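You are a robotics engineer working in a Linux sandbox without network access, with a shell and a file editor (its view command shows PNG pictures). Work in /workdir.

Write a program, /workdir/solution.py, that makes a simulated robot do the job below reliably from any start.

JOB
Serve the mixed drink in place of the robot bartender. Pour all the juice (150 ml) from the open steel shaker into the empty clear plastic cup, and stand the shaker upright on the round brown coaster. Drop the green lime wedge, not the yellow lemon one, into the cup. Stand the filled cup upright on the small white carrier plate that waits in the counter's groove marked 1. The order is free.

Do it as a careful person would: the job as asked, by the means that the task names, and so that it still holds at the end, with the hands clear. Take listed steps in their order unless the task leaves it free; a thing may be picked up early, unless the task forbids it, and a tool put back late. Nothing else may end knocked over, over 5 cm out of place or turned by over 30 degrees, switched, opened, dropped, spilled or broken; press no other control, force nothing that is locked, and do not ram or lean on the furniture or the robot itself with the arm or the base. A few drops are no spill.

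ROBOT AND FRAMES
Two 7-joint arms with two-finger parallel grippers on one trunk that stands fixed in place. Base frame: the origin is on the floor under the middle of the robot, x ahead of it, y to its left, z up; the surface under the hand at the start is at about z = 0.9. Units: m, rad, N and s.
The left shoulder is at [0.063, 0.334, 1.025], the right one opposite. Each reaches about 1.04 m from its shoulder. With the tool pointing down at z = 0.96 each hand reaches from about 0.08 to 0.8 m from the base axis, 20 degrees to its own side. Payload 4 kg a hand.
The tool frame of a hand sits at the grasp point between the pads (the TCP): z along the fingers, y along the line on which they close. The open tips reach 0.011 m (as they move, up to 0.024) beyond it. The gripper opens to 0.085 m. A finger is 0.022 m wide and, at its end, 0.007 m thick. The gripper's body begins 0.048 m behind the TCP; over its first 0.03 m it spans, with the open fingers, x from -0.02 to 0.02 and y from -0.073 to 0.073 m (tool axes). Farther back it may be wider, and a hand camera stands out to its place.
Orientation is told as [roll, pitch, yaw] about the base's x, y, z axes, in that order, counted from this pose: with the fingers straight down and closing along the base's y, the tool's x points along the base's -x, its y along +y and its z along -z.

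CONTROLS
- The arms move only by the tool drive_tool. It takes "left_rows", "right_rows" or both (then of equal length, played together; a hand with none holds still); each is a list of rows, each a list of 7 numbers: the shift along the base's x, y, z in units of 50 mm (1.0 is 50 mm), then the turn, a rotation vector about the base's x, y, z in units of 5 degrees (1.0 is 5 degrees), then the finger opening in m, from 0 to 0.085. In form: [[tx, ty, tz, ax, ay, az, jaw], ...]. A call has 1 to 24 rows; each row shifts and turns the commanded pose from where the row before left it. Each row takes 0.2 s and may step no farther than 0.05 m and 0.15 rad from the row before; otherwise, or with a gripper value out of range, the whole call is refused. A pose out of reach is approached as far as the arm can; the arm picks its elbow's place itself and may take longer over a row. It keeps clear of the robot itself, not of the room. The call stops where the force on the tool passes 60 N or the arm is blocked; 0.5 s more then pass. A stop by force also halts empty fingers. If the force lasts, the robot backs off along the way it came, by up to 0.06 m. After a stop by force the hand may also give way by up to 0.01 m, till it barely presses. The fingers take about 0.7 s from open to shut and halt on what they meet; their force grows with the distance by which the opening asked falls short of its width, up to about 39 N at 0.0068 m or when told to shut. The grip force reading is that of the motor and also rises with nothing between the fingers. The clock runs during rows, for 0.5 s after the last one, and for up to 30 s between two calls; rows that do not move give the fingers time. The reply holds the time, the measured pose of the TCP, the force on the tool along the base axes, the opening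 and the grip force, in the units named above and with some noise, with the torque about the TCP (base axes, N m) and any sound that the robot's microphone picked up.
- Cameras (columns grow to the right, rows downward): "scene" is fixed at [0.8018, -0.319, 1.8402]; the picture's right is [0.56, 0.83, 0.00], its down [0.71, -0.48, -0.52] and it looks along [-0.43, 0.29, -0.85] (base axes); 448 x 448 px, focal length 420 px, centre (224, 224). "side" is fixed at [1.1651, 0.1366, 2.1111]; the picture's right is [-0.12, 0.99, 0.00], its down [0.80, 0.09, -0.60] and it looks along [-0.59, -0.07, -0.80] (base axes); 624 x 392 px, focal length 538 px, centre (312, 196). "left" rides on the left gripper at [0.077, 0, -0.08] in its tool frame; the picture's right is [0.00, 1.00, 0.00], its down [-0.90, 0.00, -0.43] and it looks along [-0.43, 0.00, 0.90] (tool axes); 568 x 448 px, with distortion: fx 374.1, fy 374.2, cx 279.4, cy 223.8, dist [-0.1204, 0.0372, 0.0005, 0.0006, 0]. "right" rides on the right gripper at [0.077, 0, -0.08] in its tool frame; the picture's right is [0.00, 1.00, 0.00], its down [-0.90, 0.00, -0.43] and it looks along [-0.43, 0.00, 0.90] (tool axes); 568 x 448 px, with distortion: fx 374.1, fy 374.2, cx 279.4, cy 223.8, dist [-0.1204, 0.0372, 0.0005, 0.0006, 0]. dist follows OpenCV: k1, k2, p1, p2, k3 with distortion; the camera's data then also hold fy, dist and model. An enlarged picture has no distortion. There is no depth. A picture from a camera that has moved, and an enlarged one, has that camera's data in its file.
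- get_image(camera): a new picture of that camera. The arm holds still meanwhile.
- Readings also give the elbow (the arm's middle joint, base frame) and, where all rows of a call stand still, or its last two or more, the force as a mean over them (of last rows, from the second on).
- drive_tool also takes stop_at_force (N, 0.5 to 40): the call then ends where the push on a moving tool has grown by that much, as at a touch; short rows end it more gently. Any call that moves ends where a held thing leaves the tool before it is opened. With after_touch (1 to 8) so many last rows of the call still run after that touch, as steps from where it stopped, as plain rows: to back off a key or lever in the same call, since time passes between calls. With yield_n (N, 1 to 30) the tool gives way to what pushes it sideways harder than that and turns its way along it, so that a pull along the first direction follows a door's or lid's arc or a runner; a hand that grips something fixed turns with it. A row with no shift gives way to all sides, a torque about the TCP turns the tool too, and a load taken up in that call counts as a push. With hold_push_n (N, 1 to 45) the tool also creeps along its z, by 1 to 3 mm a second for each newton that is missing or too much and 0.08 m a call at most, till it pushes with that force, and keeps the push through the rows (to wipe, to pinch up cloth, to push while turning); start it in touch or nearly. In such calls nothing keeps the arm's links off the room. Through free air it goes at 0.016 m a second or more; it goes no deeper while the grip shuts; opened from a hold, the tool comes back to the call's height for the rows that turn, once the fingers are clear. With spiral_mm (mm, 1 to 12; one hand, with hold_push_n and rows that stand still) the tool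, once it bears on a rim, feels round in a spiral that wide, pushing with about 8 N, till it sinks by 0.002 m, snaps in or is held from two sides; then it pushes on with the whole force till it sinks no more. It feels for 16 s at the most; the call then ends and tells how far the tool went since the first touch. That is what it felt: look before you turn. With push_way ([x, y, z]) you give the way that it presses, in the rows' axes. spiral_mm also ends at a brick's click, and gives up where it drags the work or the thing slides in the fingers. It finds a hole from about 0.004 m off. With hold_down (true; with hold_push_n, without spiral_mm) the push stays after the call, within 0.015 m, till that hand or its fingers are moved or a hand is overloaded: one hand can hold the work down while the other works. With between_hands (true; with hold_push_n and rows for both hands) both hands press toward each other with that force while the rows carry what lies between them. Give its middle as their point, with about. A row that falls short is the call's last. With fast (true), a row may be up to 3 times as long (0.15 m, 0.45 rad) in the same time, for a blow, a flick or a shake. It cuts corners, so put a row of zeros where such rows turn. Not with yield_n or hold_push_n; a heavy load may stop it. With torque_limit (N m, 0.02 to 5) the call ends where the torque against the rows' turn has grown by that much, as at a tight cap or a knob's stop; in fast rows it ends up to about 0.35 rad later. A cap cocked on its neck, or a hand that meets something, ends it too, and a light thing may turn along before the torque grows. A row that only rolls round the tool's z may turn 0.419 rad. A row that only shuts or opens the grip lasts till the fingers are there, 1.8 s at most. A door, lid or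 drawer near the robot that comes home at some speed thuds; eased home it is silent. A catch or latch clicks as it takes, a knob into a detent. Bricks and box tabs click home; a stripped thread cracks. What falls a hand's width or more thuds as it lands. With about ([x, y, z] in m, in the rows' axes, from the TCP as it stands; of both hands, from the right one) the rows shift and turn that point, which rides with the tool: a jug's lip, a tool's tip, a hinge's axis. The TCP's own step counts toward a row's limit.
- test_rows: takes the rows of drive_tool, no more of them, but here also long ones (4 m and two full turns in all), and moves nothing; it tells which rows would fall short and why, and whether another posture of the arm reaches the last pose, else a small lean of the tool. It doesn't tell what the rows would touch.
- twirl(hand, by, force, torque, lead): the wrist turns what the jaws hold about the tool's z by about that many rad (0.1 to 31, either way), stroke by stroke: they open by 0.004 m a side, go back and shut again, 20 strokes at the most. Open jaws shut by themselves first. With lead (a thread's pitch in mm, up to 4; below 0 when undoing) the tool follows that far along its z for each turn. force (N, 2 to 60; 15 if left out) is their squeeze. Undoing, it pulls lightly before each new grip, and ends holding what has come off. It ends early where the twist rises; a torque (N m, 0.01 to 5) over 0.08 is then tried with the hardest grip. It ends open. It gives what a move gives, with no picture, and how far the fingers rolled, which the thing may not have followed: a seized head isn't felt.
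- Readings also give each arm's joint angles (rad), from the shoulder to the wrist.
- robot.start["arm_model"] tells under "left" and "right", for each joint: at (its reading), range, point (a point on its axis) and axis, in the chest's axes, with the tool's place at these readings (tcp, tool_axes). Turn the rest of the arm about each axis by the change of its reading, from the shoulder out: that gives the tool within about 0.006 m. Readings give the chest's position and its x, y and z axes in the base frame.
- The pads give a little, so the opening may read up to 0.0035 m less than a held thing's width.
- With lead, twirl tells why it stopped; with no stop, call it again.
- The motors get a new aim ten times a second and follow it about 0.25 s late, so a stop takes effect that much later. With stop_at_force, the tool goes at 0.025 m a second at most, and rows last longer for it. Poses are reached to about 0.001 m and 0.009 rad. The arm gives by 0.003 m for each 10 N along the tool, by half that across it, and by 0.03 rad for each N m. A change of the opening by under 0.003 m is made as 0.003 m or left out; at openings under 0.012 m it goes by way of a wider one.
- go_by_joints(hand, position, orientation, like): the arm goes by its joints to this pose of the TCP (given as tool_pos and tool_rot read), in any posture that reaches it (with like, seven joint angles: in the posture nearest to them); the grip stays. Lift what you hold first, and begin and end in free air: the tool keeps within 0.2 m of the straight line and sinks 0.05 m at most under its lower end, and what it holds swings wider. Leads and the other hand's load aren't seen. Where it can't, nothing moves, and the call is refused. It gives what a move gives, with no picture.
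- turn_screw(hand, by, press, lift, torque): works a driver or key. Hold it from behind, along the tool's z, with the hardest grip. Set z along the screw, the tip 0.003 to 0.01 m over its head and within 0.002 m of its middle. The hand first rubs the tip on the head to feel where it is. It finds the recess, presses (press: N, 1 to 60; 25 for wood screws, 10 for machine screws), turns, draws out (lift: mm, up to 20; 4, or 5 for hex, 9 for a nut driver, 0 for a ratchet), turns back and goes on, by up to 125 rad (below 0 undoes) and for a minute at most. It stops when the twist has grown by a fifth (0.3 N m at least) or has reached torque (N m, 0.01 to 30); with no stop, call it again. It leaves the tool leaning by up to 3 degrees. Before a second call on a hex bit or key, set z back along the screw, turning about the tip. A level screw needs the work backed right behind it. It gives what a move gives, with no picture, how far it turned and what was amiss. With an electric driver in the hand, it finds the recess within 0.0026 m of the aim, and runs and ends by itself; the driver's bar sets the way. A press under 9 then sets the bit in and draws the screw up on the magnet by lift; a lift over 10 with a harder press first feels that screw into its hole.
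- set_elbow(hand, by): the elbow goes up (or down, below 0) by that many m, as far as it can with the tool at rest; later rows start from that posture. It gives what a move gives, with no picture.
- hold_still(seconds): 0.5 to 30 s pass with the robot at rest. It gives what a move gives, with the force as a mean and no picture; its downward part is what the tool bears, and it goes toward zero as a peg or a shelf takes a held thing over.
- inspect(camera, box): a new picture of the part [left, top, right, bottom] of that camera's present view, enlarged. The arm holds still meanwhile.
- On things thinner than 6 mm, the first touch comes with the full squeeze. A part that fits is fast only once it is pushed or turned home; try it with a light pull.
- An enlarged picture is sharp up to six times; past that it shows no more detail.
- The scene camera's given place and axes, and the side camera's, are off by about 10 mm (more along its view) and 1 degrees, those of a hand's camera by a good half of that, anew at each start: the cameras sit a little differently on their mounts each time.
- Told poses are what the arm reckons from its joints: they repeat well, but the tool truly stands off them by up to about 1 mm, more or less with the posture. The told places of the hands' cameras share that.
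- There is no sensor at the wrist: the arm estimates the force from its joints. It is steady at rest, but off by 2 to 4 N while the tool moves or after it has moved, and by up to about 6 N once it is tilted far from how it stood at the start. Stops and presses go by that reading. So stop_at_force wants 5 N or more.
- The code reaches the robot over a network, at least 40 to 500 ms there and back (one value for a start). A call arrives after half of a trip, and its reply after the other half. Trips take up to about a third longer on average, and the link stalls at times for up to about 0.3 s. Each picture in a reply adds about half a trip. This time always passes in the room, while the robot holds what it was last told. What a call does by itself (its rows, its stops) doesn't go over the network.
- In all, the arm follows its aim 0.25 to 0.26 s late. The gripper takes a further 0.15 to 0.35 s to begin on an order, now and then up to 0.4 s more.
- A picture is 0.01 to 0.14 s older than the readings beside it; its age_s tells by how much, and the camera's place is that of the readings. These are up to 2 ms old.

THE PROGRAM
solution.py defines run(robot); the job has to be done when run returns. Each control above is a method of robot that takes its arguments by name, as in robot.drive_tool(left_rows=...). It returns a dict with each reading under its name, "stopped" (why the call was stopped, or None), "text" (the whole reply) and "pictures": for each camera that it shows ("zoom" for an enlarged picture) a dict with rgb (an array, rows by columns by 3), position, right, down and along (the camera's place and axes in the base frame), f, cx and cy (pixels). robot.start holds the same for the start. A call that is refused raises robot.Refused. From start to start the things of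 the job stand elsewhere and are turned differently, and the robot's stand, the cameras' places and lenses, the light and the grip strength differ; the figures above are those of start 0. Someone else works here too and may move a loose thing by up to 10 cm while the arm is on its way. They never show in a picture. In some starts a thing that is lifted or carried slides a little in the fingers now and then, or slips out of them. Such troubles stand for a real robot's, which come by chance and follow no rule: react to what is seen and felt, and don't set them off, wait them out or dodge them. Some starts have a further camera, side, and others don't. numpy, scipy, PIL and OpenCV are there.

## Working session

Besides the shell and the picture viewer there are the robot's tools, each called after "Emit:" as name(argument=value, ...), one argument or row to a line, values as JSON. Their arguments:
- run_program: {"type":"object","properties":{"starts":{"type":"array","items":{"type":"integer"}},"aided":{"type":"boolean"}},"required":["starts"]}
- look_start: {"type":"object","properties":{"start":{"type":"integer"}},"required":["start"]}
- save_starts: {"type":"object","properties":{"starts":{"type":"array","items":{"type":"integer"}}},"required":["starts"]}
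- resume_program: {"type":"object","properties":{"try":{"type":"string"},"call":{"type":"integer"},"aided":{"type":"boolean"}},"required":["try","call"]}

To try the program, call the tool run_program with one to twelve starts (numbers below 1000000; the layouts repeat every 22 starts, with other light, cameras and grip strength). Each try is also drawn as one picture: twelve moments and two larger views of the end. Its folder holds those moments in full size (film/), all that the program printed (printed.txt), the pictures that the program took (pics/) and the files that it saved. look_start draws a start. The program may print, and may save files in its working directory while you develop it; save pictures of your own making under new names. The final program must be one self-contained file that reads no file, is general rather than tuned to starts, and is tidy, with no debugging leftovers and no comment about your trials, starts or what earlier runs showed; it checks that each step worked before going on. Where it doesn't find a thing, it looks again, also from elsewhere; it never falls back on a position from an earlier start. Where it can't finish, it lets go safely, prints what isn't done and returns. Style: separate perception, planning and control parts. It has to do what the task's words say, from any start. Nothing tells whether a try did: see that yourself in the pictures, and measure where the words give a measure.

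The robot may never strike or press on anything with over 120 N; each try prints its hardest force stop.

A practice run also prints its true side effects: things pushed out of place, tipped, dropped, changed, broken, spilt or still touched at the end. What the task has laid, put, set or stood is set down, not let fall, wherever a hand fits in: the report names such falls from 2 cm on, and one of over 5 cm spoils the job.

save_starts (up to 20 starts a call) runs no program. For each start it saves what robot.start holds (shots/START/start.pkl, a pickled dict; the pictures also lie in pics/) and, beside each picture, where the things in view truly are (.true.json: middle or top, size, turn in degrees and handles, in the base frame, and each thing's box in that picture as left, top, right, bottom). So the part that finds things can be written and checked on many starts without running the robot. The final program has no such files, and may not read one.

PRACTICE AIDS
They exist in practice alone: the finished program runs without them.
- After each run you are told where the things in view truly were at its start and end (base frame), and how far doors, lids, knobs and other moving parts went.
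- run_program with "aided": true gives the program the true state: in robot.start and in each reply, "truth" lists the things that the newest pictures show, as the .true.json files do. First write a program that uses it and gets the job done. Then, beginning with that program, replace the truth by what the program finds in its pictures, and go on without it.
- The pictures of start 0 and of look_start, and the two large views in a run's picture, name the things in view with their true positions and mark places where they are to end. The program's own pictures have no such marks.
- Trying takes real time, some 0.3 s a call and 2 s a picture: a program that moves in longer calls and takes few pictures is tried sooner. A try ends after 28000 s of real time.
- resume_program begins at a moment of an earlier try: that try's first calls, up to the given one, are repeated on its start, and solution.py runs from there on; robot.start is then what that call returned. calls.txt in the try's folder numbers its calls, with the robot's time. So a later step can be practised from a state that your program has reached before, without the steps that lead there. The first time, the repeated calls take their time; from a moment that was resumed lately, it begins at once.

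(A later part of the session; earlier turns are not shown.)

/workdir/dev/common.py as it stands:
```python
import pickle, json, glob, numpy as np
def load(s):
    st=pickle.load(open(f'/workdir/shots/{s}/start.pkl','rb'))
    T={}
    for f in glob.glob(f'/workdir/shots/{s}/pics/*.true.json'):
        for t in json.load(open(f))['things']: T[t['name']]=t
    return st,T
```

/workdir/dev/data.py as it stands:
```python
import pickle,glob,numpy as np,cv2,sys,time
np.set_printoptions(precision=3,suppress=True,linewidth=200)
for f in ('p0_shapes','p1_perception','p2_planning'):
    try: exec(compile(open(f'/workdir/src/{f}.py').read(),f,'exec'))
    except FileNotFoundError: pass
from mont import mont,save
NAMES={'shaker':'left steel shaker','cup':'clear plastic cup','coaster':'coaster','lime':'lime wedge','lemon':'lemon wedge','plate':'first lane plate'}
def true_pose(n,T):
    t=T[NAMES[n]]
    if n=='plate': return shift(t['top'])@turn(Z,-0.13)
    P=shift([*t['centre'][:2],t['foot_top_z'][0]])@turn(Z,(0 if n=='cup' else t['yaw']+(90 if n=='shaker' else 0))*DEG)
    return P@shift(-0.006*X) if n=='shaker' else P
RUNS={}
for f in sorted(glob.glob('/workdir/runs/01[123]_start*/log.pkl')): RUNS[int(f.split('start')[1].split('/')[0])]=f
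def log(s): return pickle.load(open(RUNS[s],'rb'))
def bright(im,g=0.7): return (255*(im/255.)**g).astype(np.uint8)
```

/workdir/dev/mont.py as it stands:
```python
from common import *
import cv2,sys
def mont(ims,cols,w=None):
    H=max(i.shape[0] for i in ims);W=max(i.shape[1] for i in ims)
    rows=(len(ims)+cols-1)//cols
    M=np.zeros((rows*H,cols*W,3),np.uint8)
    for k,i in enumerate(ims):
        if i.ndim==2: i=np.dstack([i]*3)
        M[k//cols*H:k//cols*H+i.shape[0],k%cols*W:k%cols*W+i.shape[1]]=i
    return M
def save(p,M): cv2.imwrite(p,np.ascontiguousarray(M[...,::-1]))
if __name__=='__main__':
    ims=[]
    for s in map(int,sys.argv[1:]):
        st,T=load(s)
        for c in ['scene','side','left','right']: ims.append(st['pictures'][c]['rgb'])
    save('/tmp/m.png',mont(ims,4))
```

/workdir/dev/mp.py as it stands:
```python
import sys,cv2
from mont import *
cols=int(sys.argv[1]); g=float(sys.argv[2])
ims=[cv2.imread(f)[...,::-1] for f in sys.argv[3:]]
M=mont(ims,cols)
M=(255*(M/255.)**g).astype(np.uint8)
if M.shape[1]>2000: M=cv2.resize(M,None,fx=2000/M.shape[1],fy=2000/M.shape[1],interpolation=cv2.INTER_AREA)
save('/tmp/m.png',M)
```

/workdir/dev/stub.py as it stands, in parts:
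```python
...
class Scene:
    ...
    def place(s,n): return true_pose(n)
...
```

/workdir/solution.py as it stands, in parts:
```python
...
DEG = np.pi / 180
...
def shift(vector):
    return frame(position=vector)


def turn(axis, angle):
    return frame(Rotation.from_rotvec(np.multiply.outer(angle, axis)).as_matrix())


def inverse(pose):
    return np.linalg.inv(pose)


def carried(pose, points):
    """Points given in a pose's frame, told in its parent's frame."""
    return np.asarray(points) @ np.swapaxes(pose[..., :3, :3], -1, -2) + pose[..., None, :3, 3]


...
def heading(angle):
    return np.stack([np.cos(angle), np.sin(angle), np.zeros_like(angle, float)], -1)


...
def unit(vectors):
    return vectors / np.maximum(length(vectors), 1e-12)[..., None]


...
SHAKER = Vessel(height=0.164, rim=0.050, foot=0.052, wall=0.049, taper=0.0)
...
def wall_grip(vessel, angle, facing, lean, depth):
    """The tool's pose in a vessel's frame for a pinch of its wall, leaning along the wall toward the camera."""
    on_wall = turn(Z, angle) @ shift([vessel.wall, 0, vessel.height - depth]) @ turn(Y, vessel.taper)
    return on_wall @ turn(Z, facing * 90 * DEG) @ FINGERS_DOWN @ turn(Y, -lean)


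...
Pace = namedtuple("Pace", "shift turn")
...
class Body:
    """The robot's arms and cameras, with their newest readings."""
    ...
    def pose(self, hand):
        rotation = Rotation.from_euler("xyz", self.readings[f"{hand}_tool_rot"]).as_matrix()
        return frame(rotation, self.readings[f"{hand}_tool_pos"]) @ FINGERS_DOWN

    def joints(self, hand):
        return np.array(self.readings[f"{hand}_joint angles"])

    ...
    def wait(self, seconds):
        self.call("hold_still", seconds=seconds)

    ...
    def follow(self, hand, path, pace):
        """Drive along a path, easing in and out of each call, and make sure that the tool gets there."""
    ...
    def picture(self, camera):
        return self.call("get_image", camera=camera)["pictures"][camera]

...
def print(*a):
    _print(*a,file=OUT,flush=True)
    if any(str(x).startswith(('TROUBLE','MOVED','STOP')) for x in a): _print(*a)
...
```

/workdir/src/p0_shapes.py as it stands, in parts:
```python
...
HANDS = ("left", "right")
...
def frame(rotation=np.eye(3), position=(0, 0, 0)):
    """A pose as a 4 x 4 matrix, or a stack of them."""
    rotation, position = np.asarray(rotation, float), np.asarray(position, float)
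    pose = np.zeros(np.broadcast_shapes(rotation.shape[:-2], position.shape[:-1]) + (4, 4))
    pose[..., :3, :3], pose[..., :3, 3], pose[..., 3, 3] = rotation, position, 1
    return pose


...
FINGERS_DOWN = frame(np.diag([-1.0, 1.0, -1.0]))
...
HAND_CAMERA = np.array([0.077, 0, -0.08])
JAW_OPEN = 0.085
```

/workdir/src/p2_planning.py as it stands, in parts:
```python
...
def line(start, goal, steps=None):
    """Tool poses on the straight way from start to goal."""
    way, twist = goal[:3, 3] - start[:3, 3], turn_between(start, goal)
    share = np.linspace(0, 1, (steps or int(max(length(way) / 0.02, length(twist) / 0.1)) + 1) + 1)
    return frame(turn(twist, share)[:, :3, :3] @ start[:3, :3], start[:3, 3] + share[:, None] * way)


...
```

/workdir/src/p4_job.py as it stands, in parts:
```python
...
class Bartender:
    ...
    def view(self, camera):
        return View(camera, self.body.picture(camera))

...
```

View /tmp/m.png

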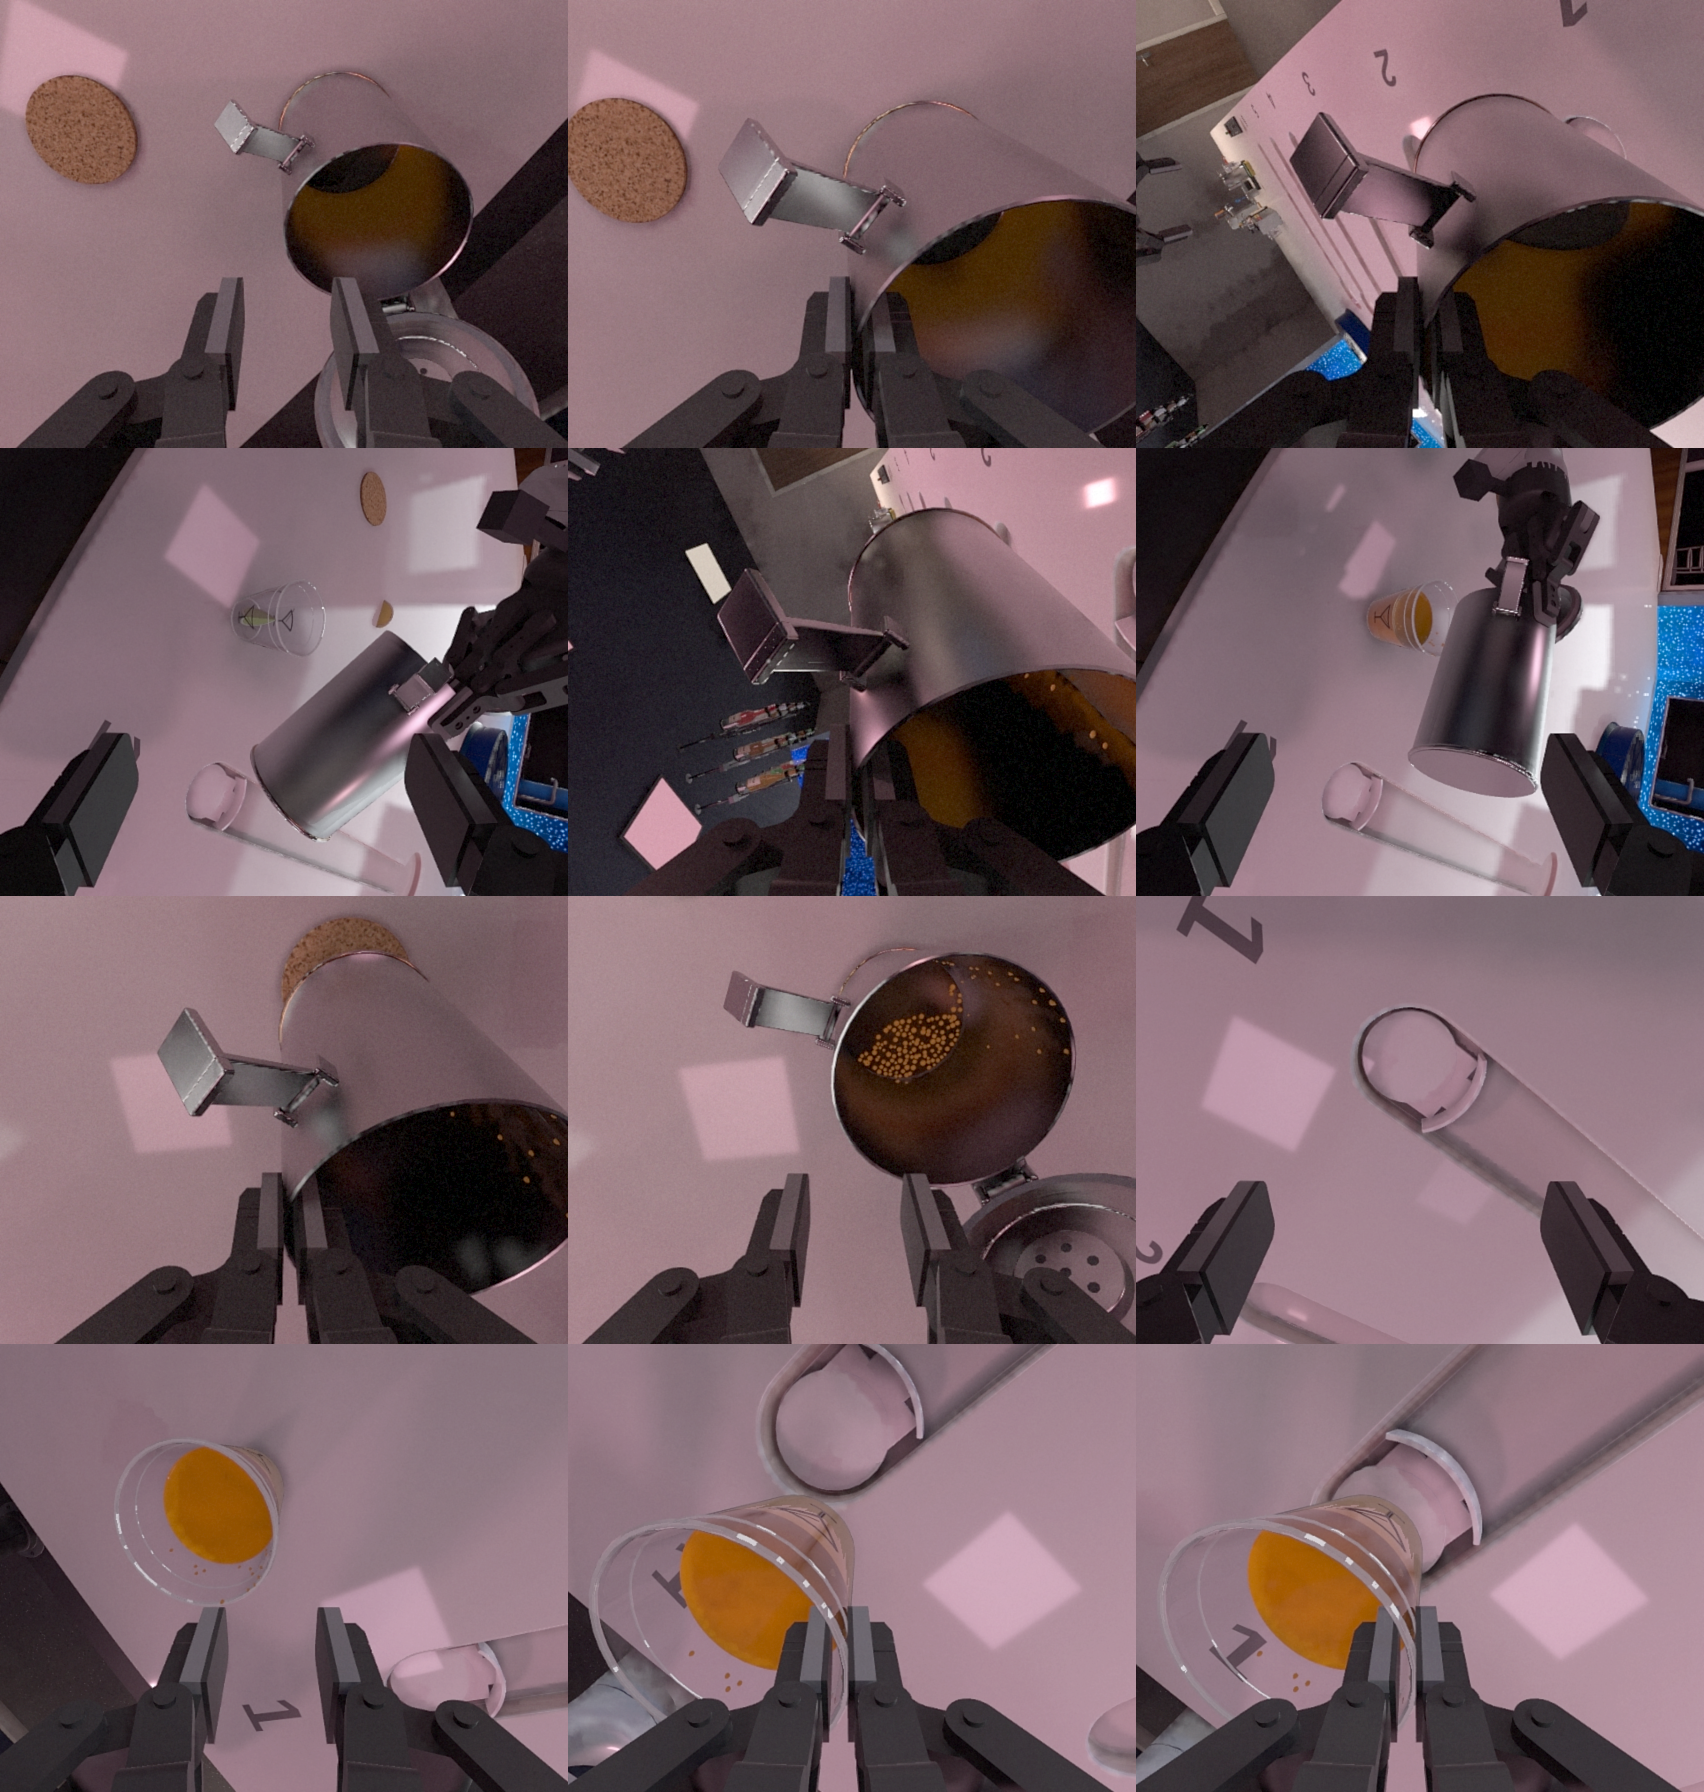

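```bash
cd /workdir/dev; python3 - <<'E'
from data import *
ims=[]
for s in sorted(RUNS):
    L=log(s); k=[i for i,e in enumerate(L) if e['tag']=='put/pour']
    if len(k)<2: continue
    im=bright(L[k[1]]['picture']['rgb'])[30:300].copy()
    c=np.argmin(cv2.blur(im.mean(2),(200,200))[135]); c=min(max(c,150),418)
    im=im[:,c-150:c+150].copy(); cv2.putText(im,str(s),(5,20),0,.7,(0,255,0),2); ims.append(im)
save('/tmp/m.png',mont(ims,6))
E
```

```text
(no output)
```

View /tmp/m.png

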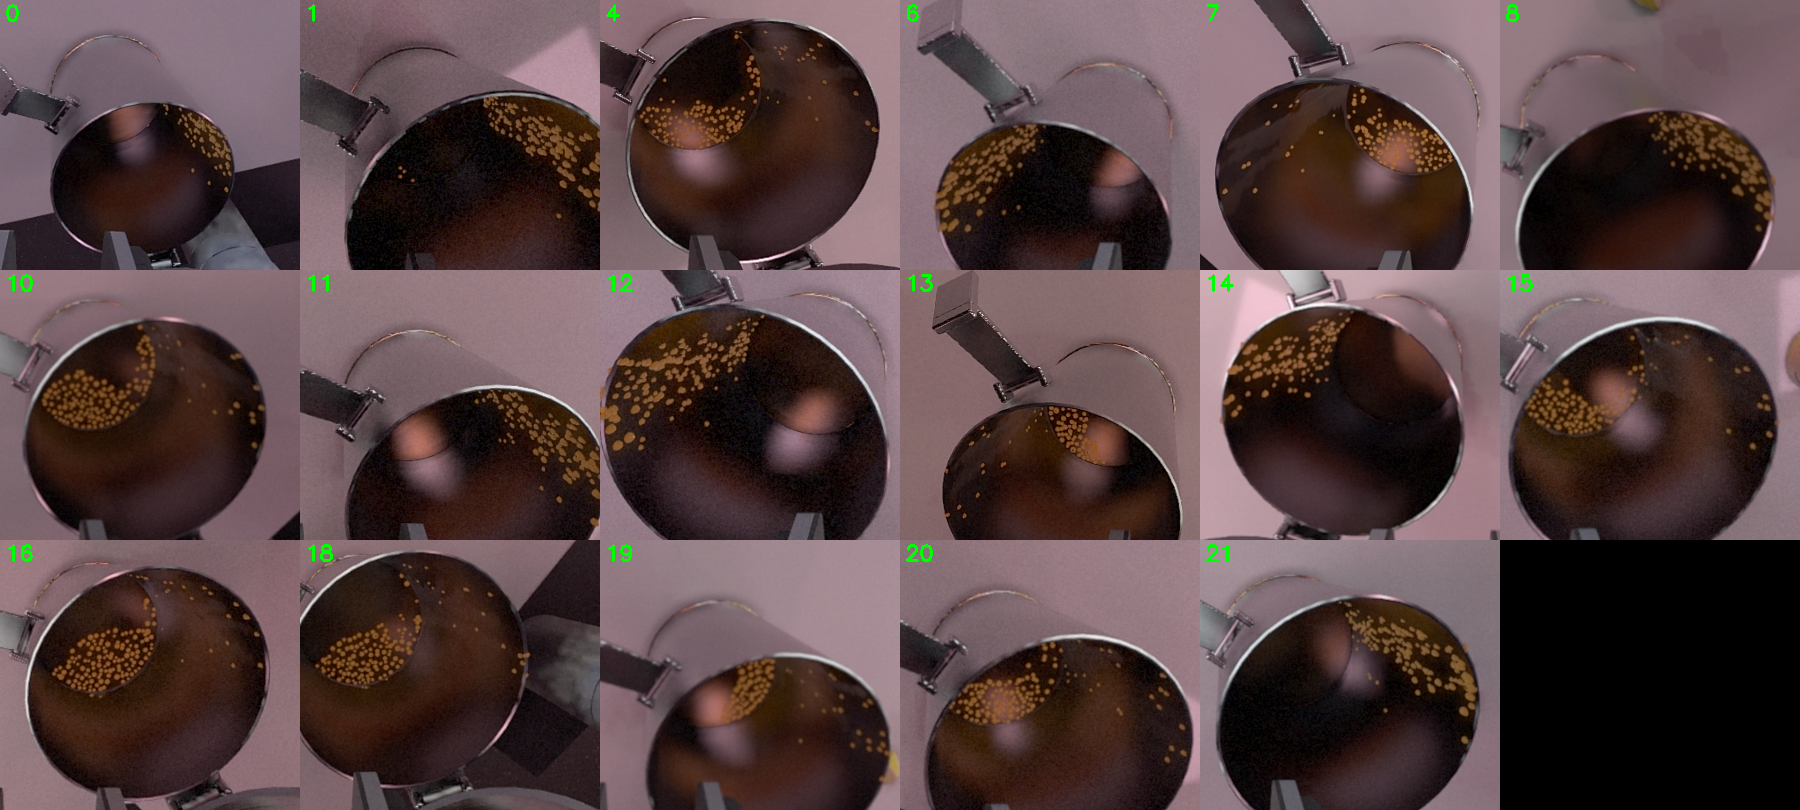

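```bash
cd /workdir/dev; sed -n 55,64p ../runs/013_start11/calls.txt | paste -sd'|'; python3 - <<'E'
from data import *
for s in (11,19,20,13):
  L=log(s)
  e=[e for e in L if e['tag']=='pour' and e['camera']=='right'][2]
  print(s,e['n'],e['stances']['left'][1][:3,3],e['stances']['left'][2]); 
  if s==11: print(repr(e['stances']['left'][5].round(5).tolist()))
E
cat > e6.py <<'E'
import pickle
def run(robot):
    body=Body(robot); body.jaw['left']=0
    hold=inverse(wall_grip(SHAKER,254*DEG,1,0,0.016))
    def snap(tag):
        z=body.picture('left')['rgb']; cv2.imwrite(f'z_{tag}.png',z[...,::-1]); 
    def tilt(by):
        P=body.aim['left']@hold; lip=carried(P,[SHAKER.rim*heading(97*DEG)+SHAKER.height*Z])[0]; ax=unit(np.cross(Z,P[:3,2]))
        path=np.array([shift(lip)@turn(ax,a*DEG)@shift(-lip)@body.aim['left'] for a in np.linspace(0,by,8)])
        body.follow('left',path,Pace(0.01,0.02)); print(np.arccos((body.pose('left')@hold)[2,2])/DEG,body.joints('left'),body.pose('left')[:3,3],body.readings['time_s'])
    snap('a'); body.wait(8); snap('b')
    tilt(9); body.wait(4); snap('c')
    tilt(8); body.wait(4); snap('d'); body.wait(10); snap('e')
    cv2.imwrite('z_f.png',body.picture('right')['rgb'][...,::-1])
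E
cat ../src/p0* ../src/p2* ../src/p3* e6.py > ../solution.py
```

```text
55 132.0 s drive_tool|56 132.4 s get_image|57 137.3 s drive_tool|58 137.7 s get_image|59 141.3 s hold_still|60 141.8 s get_image|61 146.8 s drive_tool|62 147.2 s get_image|63 151.4 s drive_tool|64 156.0 s drive_tool
11 60 [ 0.482 -0.043  1.113] [ 1.161  0.777 -0.122  2.046  1.998  1.805 -0.822]
[[-0.96126, 0.27564, -0.0, 0.0], [0.27564, 0.96126, 0.0, 0.049], [-0.0, -0.0, -1.0, 0.148], [0.0, 0.0, 0.0, 1.0]]
19 60 [0.479 0.153 1.114] [ 1.279  0.719  0.236  2.32   1.703  1.676 -1.068]
20 58 [0.523 0.054 1.113] [ 1.309  0.937  0.342  1.592  1.405  1.71  -0.482]
13 61 [ 0.34  -0.06   1.115] [ 0.115  0.922 -0.344  1.67  -1.285  1.78   0.576]
```

Emit:
resume_program(
  try="013_start11",
  call=60,
  aided=true,
)

```text
start 11: the program ran to its end; ended at 181 s after 12 calls; force stops 0; side effects: shaker left tipped; shaker left is still touched; picture: runs/014_start11/film.png
truly, at the start (base frame, m): left steel shaker middle [0.4, 0.354, 0.982], turned 104.0 degrees; clear plastic cup middle [0.486, -0.025, 0.947], turned -126.0 degrees; coaster middle [0.559, 0.5, 0.903], turned 95.0 degrees; lime wedge middle [0.636, 0.115, 0.91], turned 91.0 degrees; first lane plate top [0.511, -0.32, 0.886], turned -90.0 degrees; left steel shaker lid middle [0.345, 0.34, 1.115], turned to 95.0 degrees (shut 0.0, open 105.0); left steel shaker clip middle [0.452, 0.414, 1.039], turned to 50.0 degrees (shut 0.0, open 50.0); first lane carrier middle [0.529, -0.322, 0.885], slid to 0.9 (shut 0.0, open 0.9); lemon wedge middle [0.65, 0.221, 0.912], turned -90.0 degrees
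truly, at the end (base frame, m): left steel shaker middle [0.532, -0.02, 1.104], turned -169.0 degrees; clear plastic cup middle [0.487, -0.025, 0.947], turned -127.0 degrees; coaster middle [0.559, 0.5, 0.903], turned 95.0 degrees; lime wedge middle [0.472, -0.02, 0.92], turned 74.0 degrees; first lane plate top [0.511, -0.32, 0.886], turned -90.0 degrees; left steel shaker clip middle [0.463, -0.088, 1.107], turned to 49.9 degrees (shut 0.0, open 50.0); left steel shaker lid middle [0.416, 0.037, 1.039], turned to 94.6 degrees (shut 0.0, open 105.0); first lane carrier middle [0.529, -0.322, 0.885], slid to 0.9 (shut 0.0, open 0.9); lemon wedge middle [0.65, 0.221, 0.912], turned -90.0 degrees
truly, parts that move: left steel shaker lid turns from 0 (shut) to 105 (open) degrees: 95 at the start, 94.6 to 95.1 on the way, 94.6 at the end; left steel shaker clip turns from 0 (shut) to 50 (open) degrees: 50 at the start, 49.9 to 50 on the way, 49.9 at the end; first lane carrier slides from 0 (shut) to 900 (open) mm: 900 at the start, 900 to 900 on the way, 900 at the end
114.372959066613 [ 1.4    0.897  0.218  2.042  1.911  1.768 -1.016] [ 0.4671 -0.0436  1.11  ] 155.0
122.55298856084916 [ 1.539  1.049  0.442  2.018  1.819  1.74  -1.15 ] [ 0.4545 -0.0432  1.1063] 163.4
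```

```bash
cd /workdir/dev; python3 mp.py 3 0.7 ../runs/014_start11/z_*.png
```

```text
(no output)
```

View /tmp/m.png

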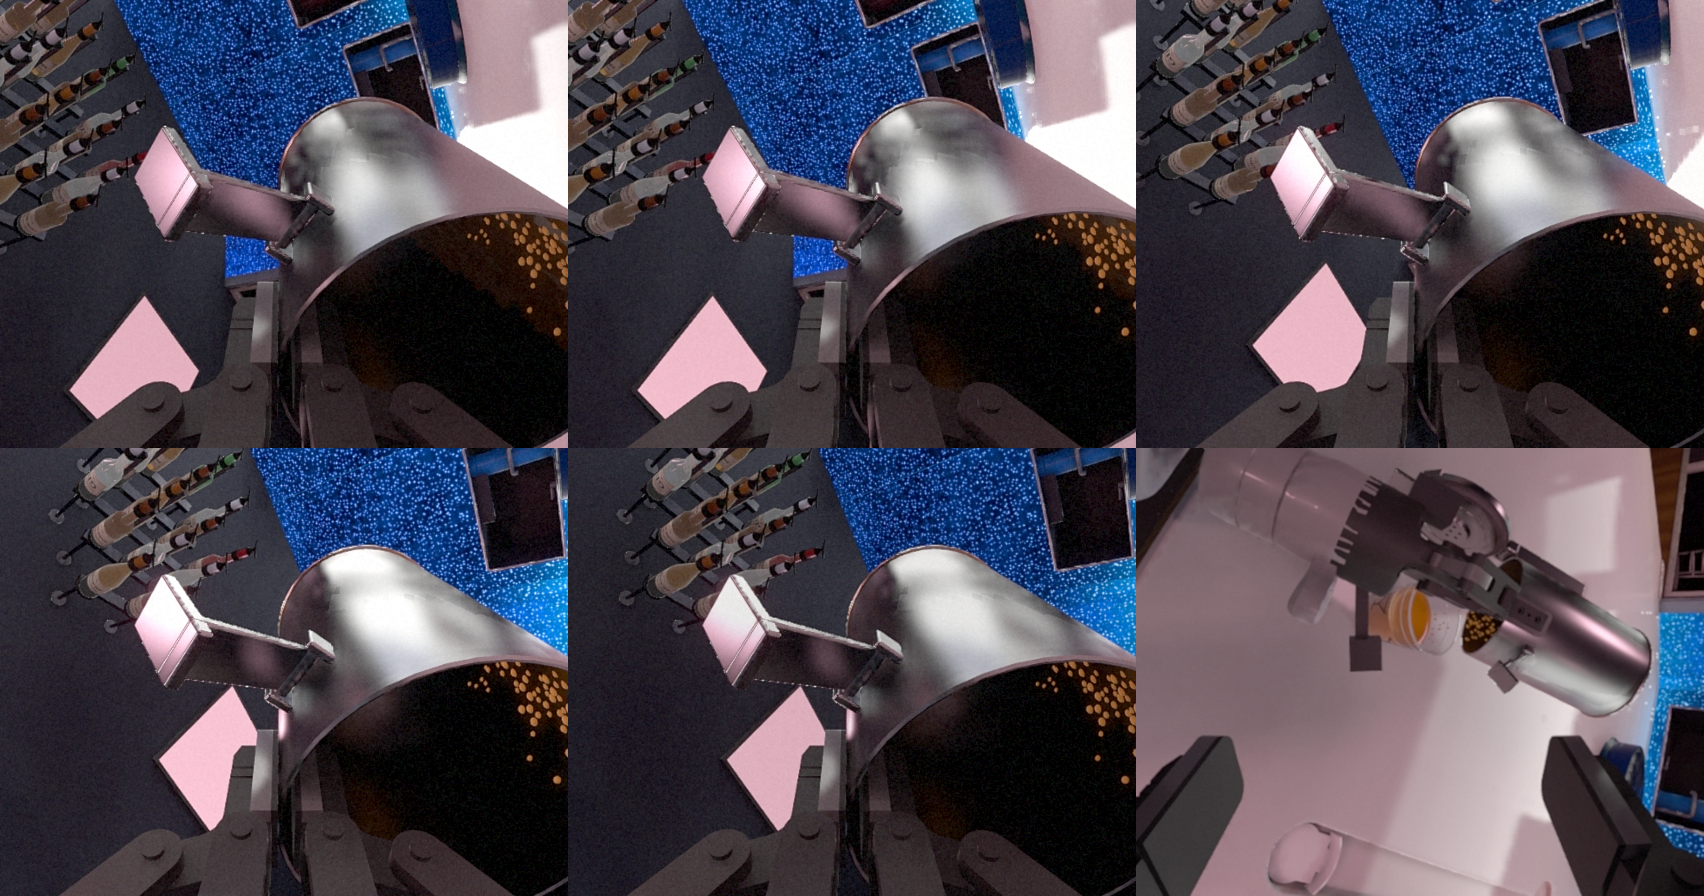

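```bash
cd /workdir; cat > src/p1_perception.py <<'E'

# ======================================================================================================
# Perception
# ======================================================================================================


def blurred(image, sigma):
    return cv2.GaussianBlur(image, (0, 0), sigma)


class View:
    """A picture, freed of distortion, with its camera's place and its maps of edges."""

    def __init__(self, picture, mounting=np.eye(4)):
        axes = Rotation.from_matrix(np.c_[picture["right"], picture["down"], picture["along"]]).as_matrix()
        self.place = frame(axes, picture["position"]) @ mounting
        self.focal, border = picture["f"], 24
        lens = np.array([[self.focal, 0, picture["cx"]], [0, picture.get("fy", self.focal), picture["cy"]], [0, 0, 1]])
        self.centre = lens[:2, 2] + border
        plain = np.array([[self.focal, 0, self.centre[0]], [0, self.focal, self.centre[1]], [0, 0, 1]])
        rgb = np.asarray(picture["rgb"], np.float32)
        size = (rgb.shape[1] + 2 * border, rgb.shape[0] + 2 * border)
        maps = cv2.initUndistortRectifyMap(lens, np.array(picture.get("dist", [0.0] * 5)), None, plain, size, cv2.CV_32F)
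        self.rgb = cv2.remap(rgb, *maps, cv2.INTER_CUBIC, borderMode=cv2.BORDER_REFLECT)
        self.valid = cv2.remap(np.ones(rgb.shape[:2], np.uint8), *maps, cv2.INTER_NEAREST) > 0
        rows, columns = np.gradient(blurred(self.rgb, 1.0), axis=(0, 1))
        doubled = np.dstack([(columns ** 2 - rows ** 2).sum(2), 2 * (columns * rows).sum(2)])
        energy = blurred((columns ** 2 + rows ** 2).sum(2), 2.0)
        self.edges = blurred(doubled, 1.0) / (energy + 1.5 * np.median(energy[self.valid]) + 0.05)[..., None]

    def pixels(self, points):
        local = (points - self.place[:3, 3]) @ self.place[:3, :3]
        return self.centre + self.focal * local[..., :2] / np.maximum(local[..., 2:], 1e-3)
E
cd dev; python3 - <<'E'
from data import *
from common import load
seen=set()
for s in range(40):
    st,T=load(s)
    for c,p in st['pictures'].items():
        if c in HANDS: seen.add((p['rgb'].shape,p['f'],p['cx'],p['cy'],p.get('model'),tuple(np.round(p.get('dist',[]),3).tolist()[:2]), tuple(np.round(carried(inverse(frame(Rotation.from_euler('xyz',st[c+'_tool_rot']).as_matrix(),st[c+'_tool_pos'])@FINGERS_DOWN),[p['position']])[0],3).tolist())))
        elif 'dist' in p: print(s,c,'dist')
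print(len(seen)); print(*sorted(seen)[::5],sep='\n')
ims=[]
for s in (16,9,13):
  L=log(s)
  for i in (1,3):
    e=L[i]; v=View(e['picture']); P=e['stances'][e['camera']][1]
    im=cv2.resize(bright(np.clip(v.rgb,0,255),0.5),None,fx=2,fy=2,interpolation=cv2.INTER_CUBIC)
    for sd in (-1,1):
        box=np.array([(x,sd*y,z) for x in (-.011,.011) for y in (.0425,.0495) for z in (.011,-.0265)])
        px=(v.pixels(carried(P,box))*2+.5).round().astype(int)
        for a in range(8):
            for b in range(a):
                if bin(a^b).count('1')==1: cv2.line(im,tuple(px[a].tolist()),tuple(px[b].tolist()),(0,255,0),1)
    ims.append(im[560:,130:1130])
save('/tmp/m.png',mont(ims,2))
E
```

```text
13
((448, 568, 3), 374.1, 279.4, 223.8, 'radial', (-0.12, 0.037), (0.074, 0.0, -0.075))
((448, 568, 3), 374.1, 279.4, 223.8, 'radial', (-0.12, 0.037), (0.077, -0.001, -0.081))
((448, 568, 3), 374.1, 279.4, 223.8, 'radial', (-0.12, 0.037), (0.077, 0.001, -0.08))
```

View /tmp/m.png

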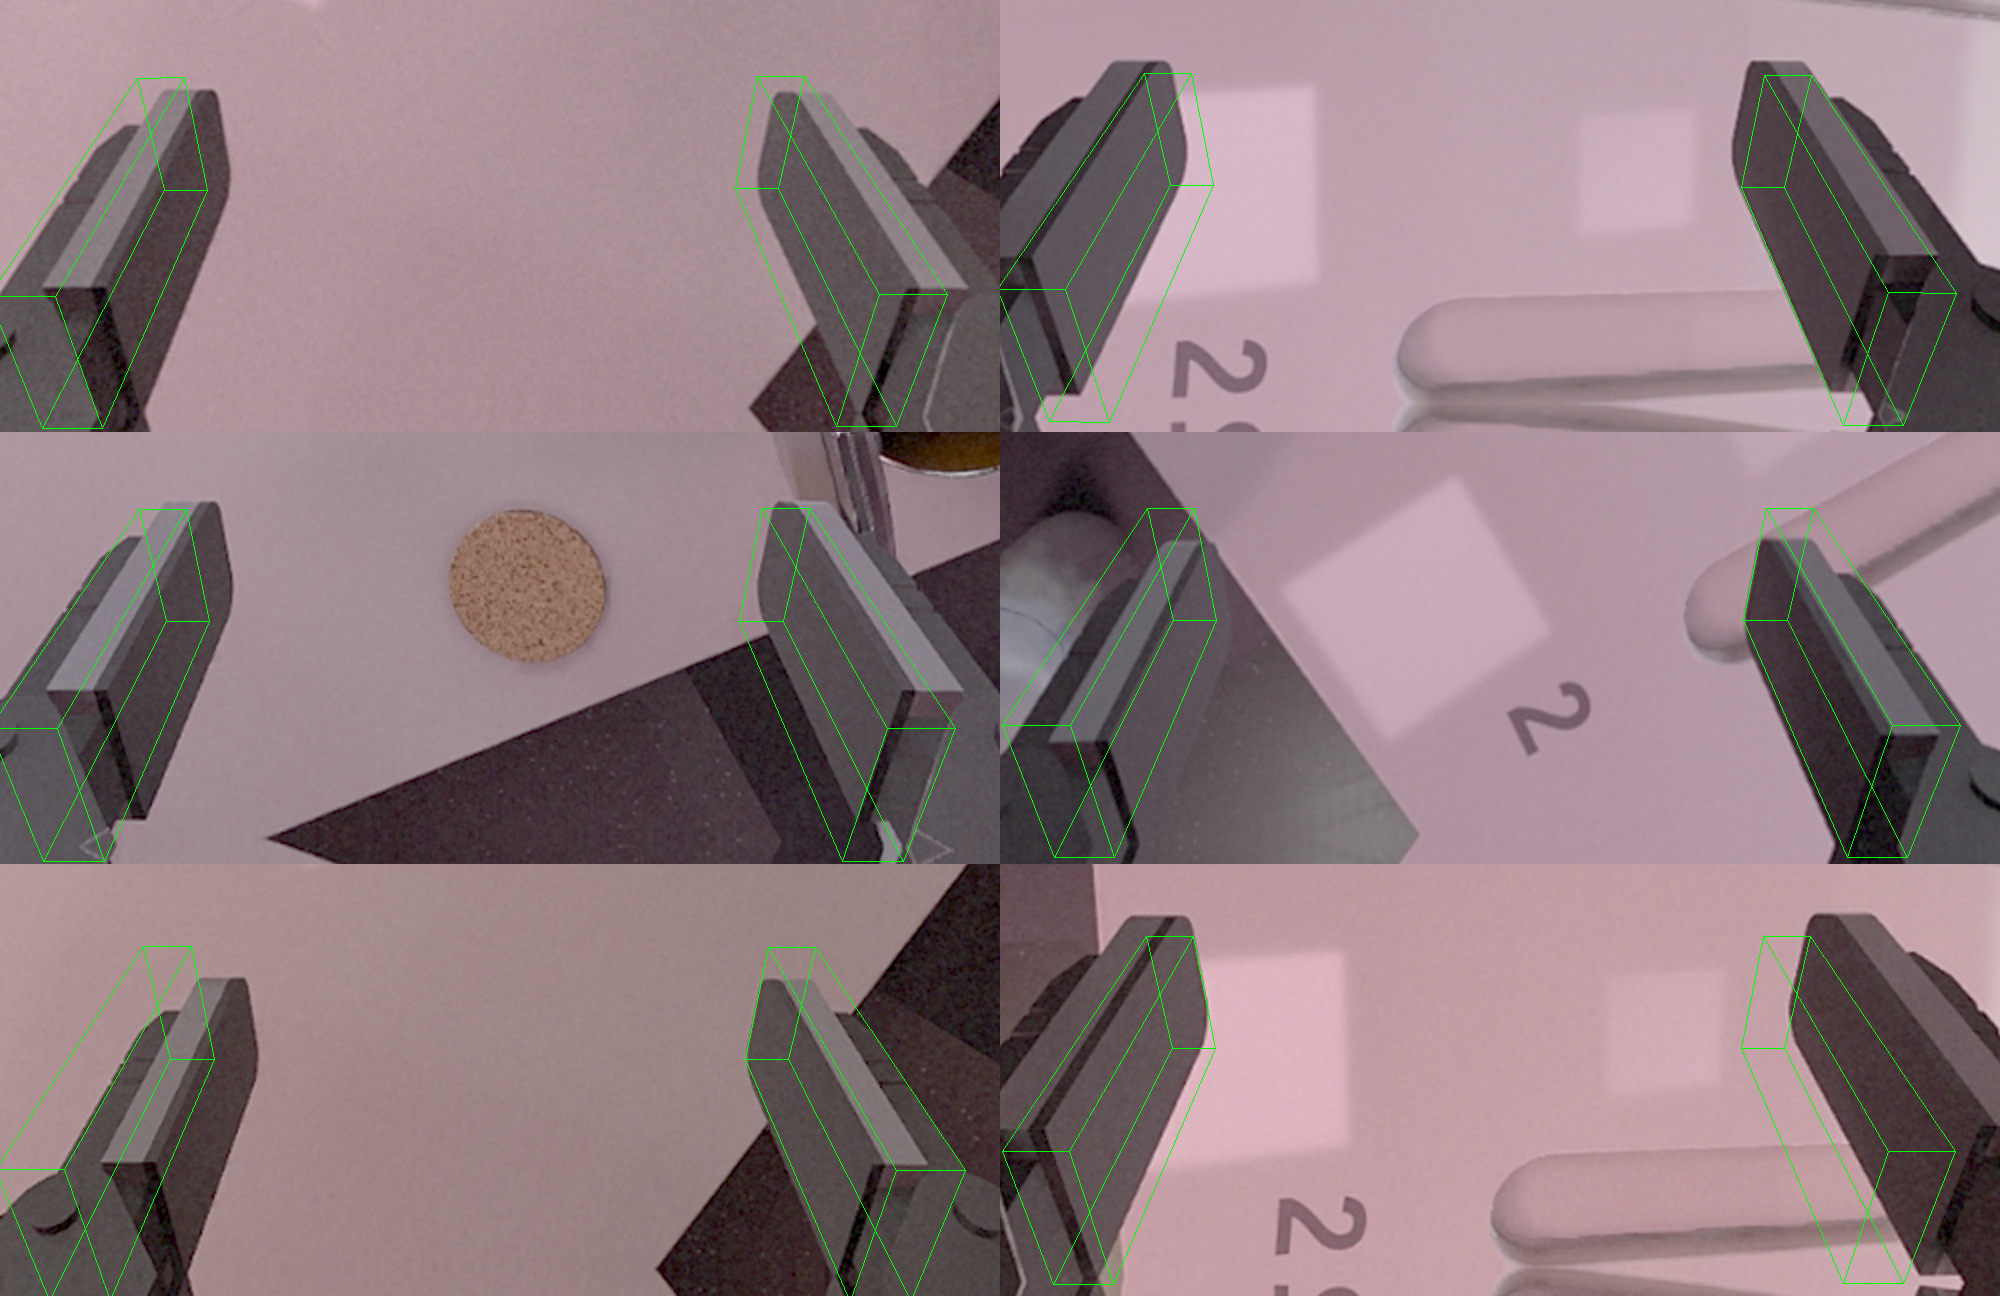

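```bash
cd /workdir; cat > src/p1_perception.py <<'E'

# ======================================================================================================
# Perception
# ======================================================================================================


def blurred(image, sigma):
    return cv2.GaussianBlur(image, (0, 0), sigma)


def ring(radius, z, count=48, first=0, last=360):
    """An arc as an outline. Outlines are rows of short dashes, each given by its two ends."""
    angles = first + (last - first) * (np.arange(count)[:, None] + (0.4, 0.6)) / count
    return heading(angles * DEG) * radius + z * Z


def stroke(start, end, count):
    """A straight edge as an outline."""
    return start + (np.arange(count)[:, None, None] + [[0.4], [0.6]]) / count * np.subtract(end, start)


def grid(*axes):
    return np.stack(np.meshgrid(*axes, indexing="ij"), -1).reshape(-1, len(axes))


def span(reach, step):
    return np.arange(-round(reach / step), round(reach / step) + 1) * step


def climb(merit, guess, steps):
    """The nearest peak of a function that rates rows of parameters, and its height."""
    moves = grid(*[(0, -1, 1)] * len(guess)) * steps
    for scale in (1, 0.5, 0.25):
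        for _ in range(8):
            merits = merit(guess + scale * moves)
            guess = guess + scale * moves[np.argmax(merits)]
            if np.argmax(merits) == 0:
                break
    return guess, merits.max()


class View:
    """A picture, freed of distortion, with its camera's place and a map of its edges."""

    def __init__(self, picture, mounting=np.eye(4)):
        axes = Rotation.from_matrix(np.c_[picture["right"], picture["down"], picture["along"]]).as_matrix()
        self.place = frame(axes, picture["position"]) @ mounting
        self.focal, border = picture["f"], 24
        lens = np.array([[self.focal, 0, picture["cx"]], [0, picture.get("fy", self.focal), picture["cy"]], [0, 0, 1]])
        self.centre = lens[:2, 2] + border
        plain = np.array([[self.focal, 0, self.centre[0]], [0, self.focal, self.centre[1]], [0, 0, 1]])
        rgb = np.asarray(picture["rgb"], np.float32)
        size = (rgb.shape[1] + 2 * border, rgb.shape[0] + 2 * border)
        maps = cv2.initUndistortRectifyMap(lens, np.array(picture.get("dist", [0.0] * 5)), None, plain, size, cv2.CV_32F)
        self.rgb = np.maximum(cv2.remap(rgb, *maps, cv2.INTER_CUBIC, borderMode=cv2.BORDER_REFLECT), 0)
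        self.clear = cv2.remap(np.ones(rgb.shape[:2], np.float32), *maps, cv2.INTER_NEAREST)
        rows, columns = np.gradient(blurred(self.rgb, 1.0), axis=(0, 1))
        doubled = np.dstack([(columns ** 2 - rows ** 2).sum(2), 2 * (columns * rows).sum(2)])
        energy = blurred((columns ** 2 + rows ** 2).sum(2), 2.0)
        edges = blurred(doubled, 1.0) / (energy + 1.5 * np.median(energy) + 0.05)[..., None]
        self.edges = {False: edges, True: blurred(edges, 2.5)}

    def pixels(self, points):
        local = (points - self.place[:3, 3]) @ self.place[:3, :3]
        return self.centre + self.focal * local[..., :2] / np.maximum(local[..., 2:], 1e-3)

    def sample(self, image, pixels):
        return cv2.remap(image, np.clip(pixels, -9, 9999).astype(np.float32), None, cv2.INTER_LINEAR)

    def agreement(self, poses, outline, rough=False):
        """For each pose and dash: how well an edge of the picture runs along it, and whether it is in clear view."""
        first, second = self.pixels(carried(poses, outline[:, 0])), self.pixels(carried(poses, outline[:, 1]))
        across, down = np.moveaxis(unit(second - first), -1, 0)
        edges, clear = (self.sample(image, (first + second) / 2) for image in (self.edges[rough], self.clear))
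        return clear * (edges[..., 0] * (down ** 2 - across ** 2) - edges[..., 1] * 2 * across * down), clear


def finger_outline():
    """The edges that the open fingers' pads show to the hand's camera, in the tool frame."""
    inner, outer, half, tip, heel = JAW_OPEN / 2, JAW_OPEN / 2 + 0.007, 0.011, 0.011, -0.025
    pad = np.vstack([stroke((half, inner + 0.001, tip), (half, outer - 0.001, tip), 8),
                     stroke((half - 0.002, inner, tip), (0.004 - half, inner, tip), 10),
                     stroke((-half, inner, tip - 0.004), (-half, inner, heel), 16),
                     stroke((half, outer, tip - 0.001), (half, outer, heel), 12)])
    return np.vstack([pad, pad * (1, -1, 1)])


def mounting_of(views, tools):
    """How a hand's camera sits off its told place, judged by where its pictures show the open fingers."""
    def mountings(rows):
        return shift(rows[..., :3]) @ turn(Z, rows[..., 3])

    def merit(rows, rough=False):
        return np.mean([view.agreement(view.place @ inverse(view.place @ mountings(rows)) @ tool,
                                       finger_outline(), rough)[0].mean(1) for view, tool in zip(views, tools)], 0)

    rows = grid(span(0.016, 0.001), span(0.016, 0.001), span(0.016, 0.002), [0])
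    best, quality = max((climb(merit, row, [0.0005, 0.0005, 0.001, 0.3 * DEG])
                         for row in rows[np.argsort(-merit(rows, True))[:8]]), key=lambda peak: peak[1])
    return mountings(best), quality
E
cd dev; cat > cal.py <<'E'
from data import *
M={};ims=[]
for s in sorted(RUNS):
  L=log(s); out=[]
  for h,ii in (('left',(0,1)),('right',(2,3))):
    t=time.time()
    vs=[View(L[i]['picture']) for i in ii]; ts=[L[i]['stances'][h][1] for i in ii]
    m,q=mounting_of(vs,ts); M[s,h]=m
    rel=np.array([(inverse(e['stances'][h][1])@np.r_[e['picture']['position'],1])[:3] for e in L if e['camera']==h])
    out+=[np.round(m[:3,3]*1000,1),round(np.arctan2(m[1,0],m[0,0])/DEG,2),round(float(q),2),np.round(1000*np.abs(rel-HAND_CAMERA).max(),1)]
    if s in (16,9,13):
      v=View(L[ii[1]]['picture'],m); P=ts[1]
      im=cv2.resize(bright(np.clip(v.rgb,0,255),0.5),None,fx=2,fy=2,interpolation=cv2.INTER_CUBIC)
      for p in (v.pixels(carried(P,finger_outline().mean(1)))*2+.5).round().astype(int): cv2.circle(im,tuple(p.tolist()),1,(0,255,0),-1)
      ims.append(np.hstack([im[580:,150:430],im[580:,850:1130]]))
  print(s,*out,round(time.time()-t,1))
print(np.mean([m[:3,3] for m in M.values()],0)*1000,np.std([m[:3,3] for m in M.values()],0)*1000)
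pickle.dump(M,open('mount.pkl','wb')); save('/tmp/m.png',mont(ims,3))
E
python3 cal.py
```

```text
0 [-1.3  2.6 -9.8] -0.3 1.13 1.6 [ 5.2 -3.5 -8.5] -0.97 1.01 1.3 0.6
1 [ 0.1 -0.6 12.8] -0.08 0.86 1.3 [-3.5  2.1 -1.8] 0.45 1.09 1.0 0.6
3 [-8.  -2.3  6. ] 0.08 0.84 1.6 [-0.5  2.3  8.5] 0.38 0.97 0.9 0.6
4 [-0.4  1.8  2.3] 0.15 0.95 1.4 [ 3.1  2.5 -4.8] 0.0 0.88 1.4 0.6
5 [ 9.8  2.9 10.8] 0.67 0.95 0.8 [-4.9  3.  -3.3] 0.0 1.01 1.0 0.6
6 [  2.3  -1.8 -12.8] -0.07 1.13 1.2 [3.1 2.6 2.5] 1.2 1.05 1.3 0.6
7 [ 5.2 -1.1  9.3] -0.07 0.79 1.0 [-5.6 -6.1  0.5] 0.22 0.94 1.1 0.6
8 [ 3.9 -8.9  7.2] 0.67 0.86 1.4 [-0.1 -6.8  0. ] 0.22 0.9 1.4 0.5
9 [-3.   1.9 -2.8] 0.15 1.04 1.0 [-0.5 -4.8 -4.2] 1.12 1.0 1.3 0.7
10 [ 1.  -2.3 -2.3] 0.08 0.91 1.9 [-6.6 -2.3  1.5] -0.9 1.03 1.1 0.6
11 [-2.1 -2.6  1.2] -0.15 0.91 1.2 [ 6.4  5.  15. ] -0.3 0.78 1.1 0.6
12 [ 1.2  3.  12. ] -0.0 0.96 1.2 [-2.6  1.6 -1.5] 0.0 1.09 1.3 0.6
13 [ -3.5  -7.4 -12. ] -0.22 0.99 1.5 [-3.   6.8  9.8] 0.15 1.09 1.0 0.6
14 [ 5.  -4.2  0. ] -0.15 0.92 1.3 [ 0.  -1.8  8.8] 0.15 0.8 1.3 0.6
15 [-2.4 -4.8  9.5] -0.15 0.78 1.3 [ 0.5 -3.8  2.8] 0.0 0.89 0.8 0.5
16 [-3.5 -0.4 -2. ] 0.08 1.05 1.6 [2.8 4.1 2. ] 0.3 1.1 1.2 0.6
17 [ 5.4 -3.   2. ] -0.82 0.85 1.6 [-2.5 -0.8  6. ] 0.15 0.97 1.8 0.5
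18 [1.6 3.6 3.3] 0.98 0.92 1.5 [ 2.3 -2.8 18. ] 0.15 0.8 1.5 0.7
19 [ 0.1 -1.6 -7.2] -0.22 0.91 1.1 [  5.8   0.1 -18. ] -0.45 1.04 4.9 0.6
20 [ 1.1 -4.9  7.8] -0.22 0.84 1.8 [ 5.2 -5.5 -1.5] -0.3 0.96 1.6 0.6
21 [1.  1.7 1.2] 0.52 0.94 1.0 [ 1.8 -9.1 -9. ] -0.45 0.97 0.9 0.6
[ 0.473 -1.074  1.411] [3.788 3.821 7.779]
```

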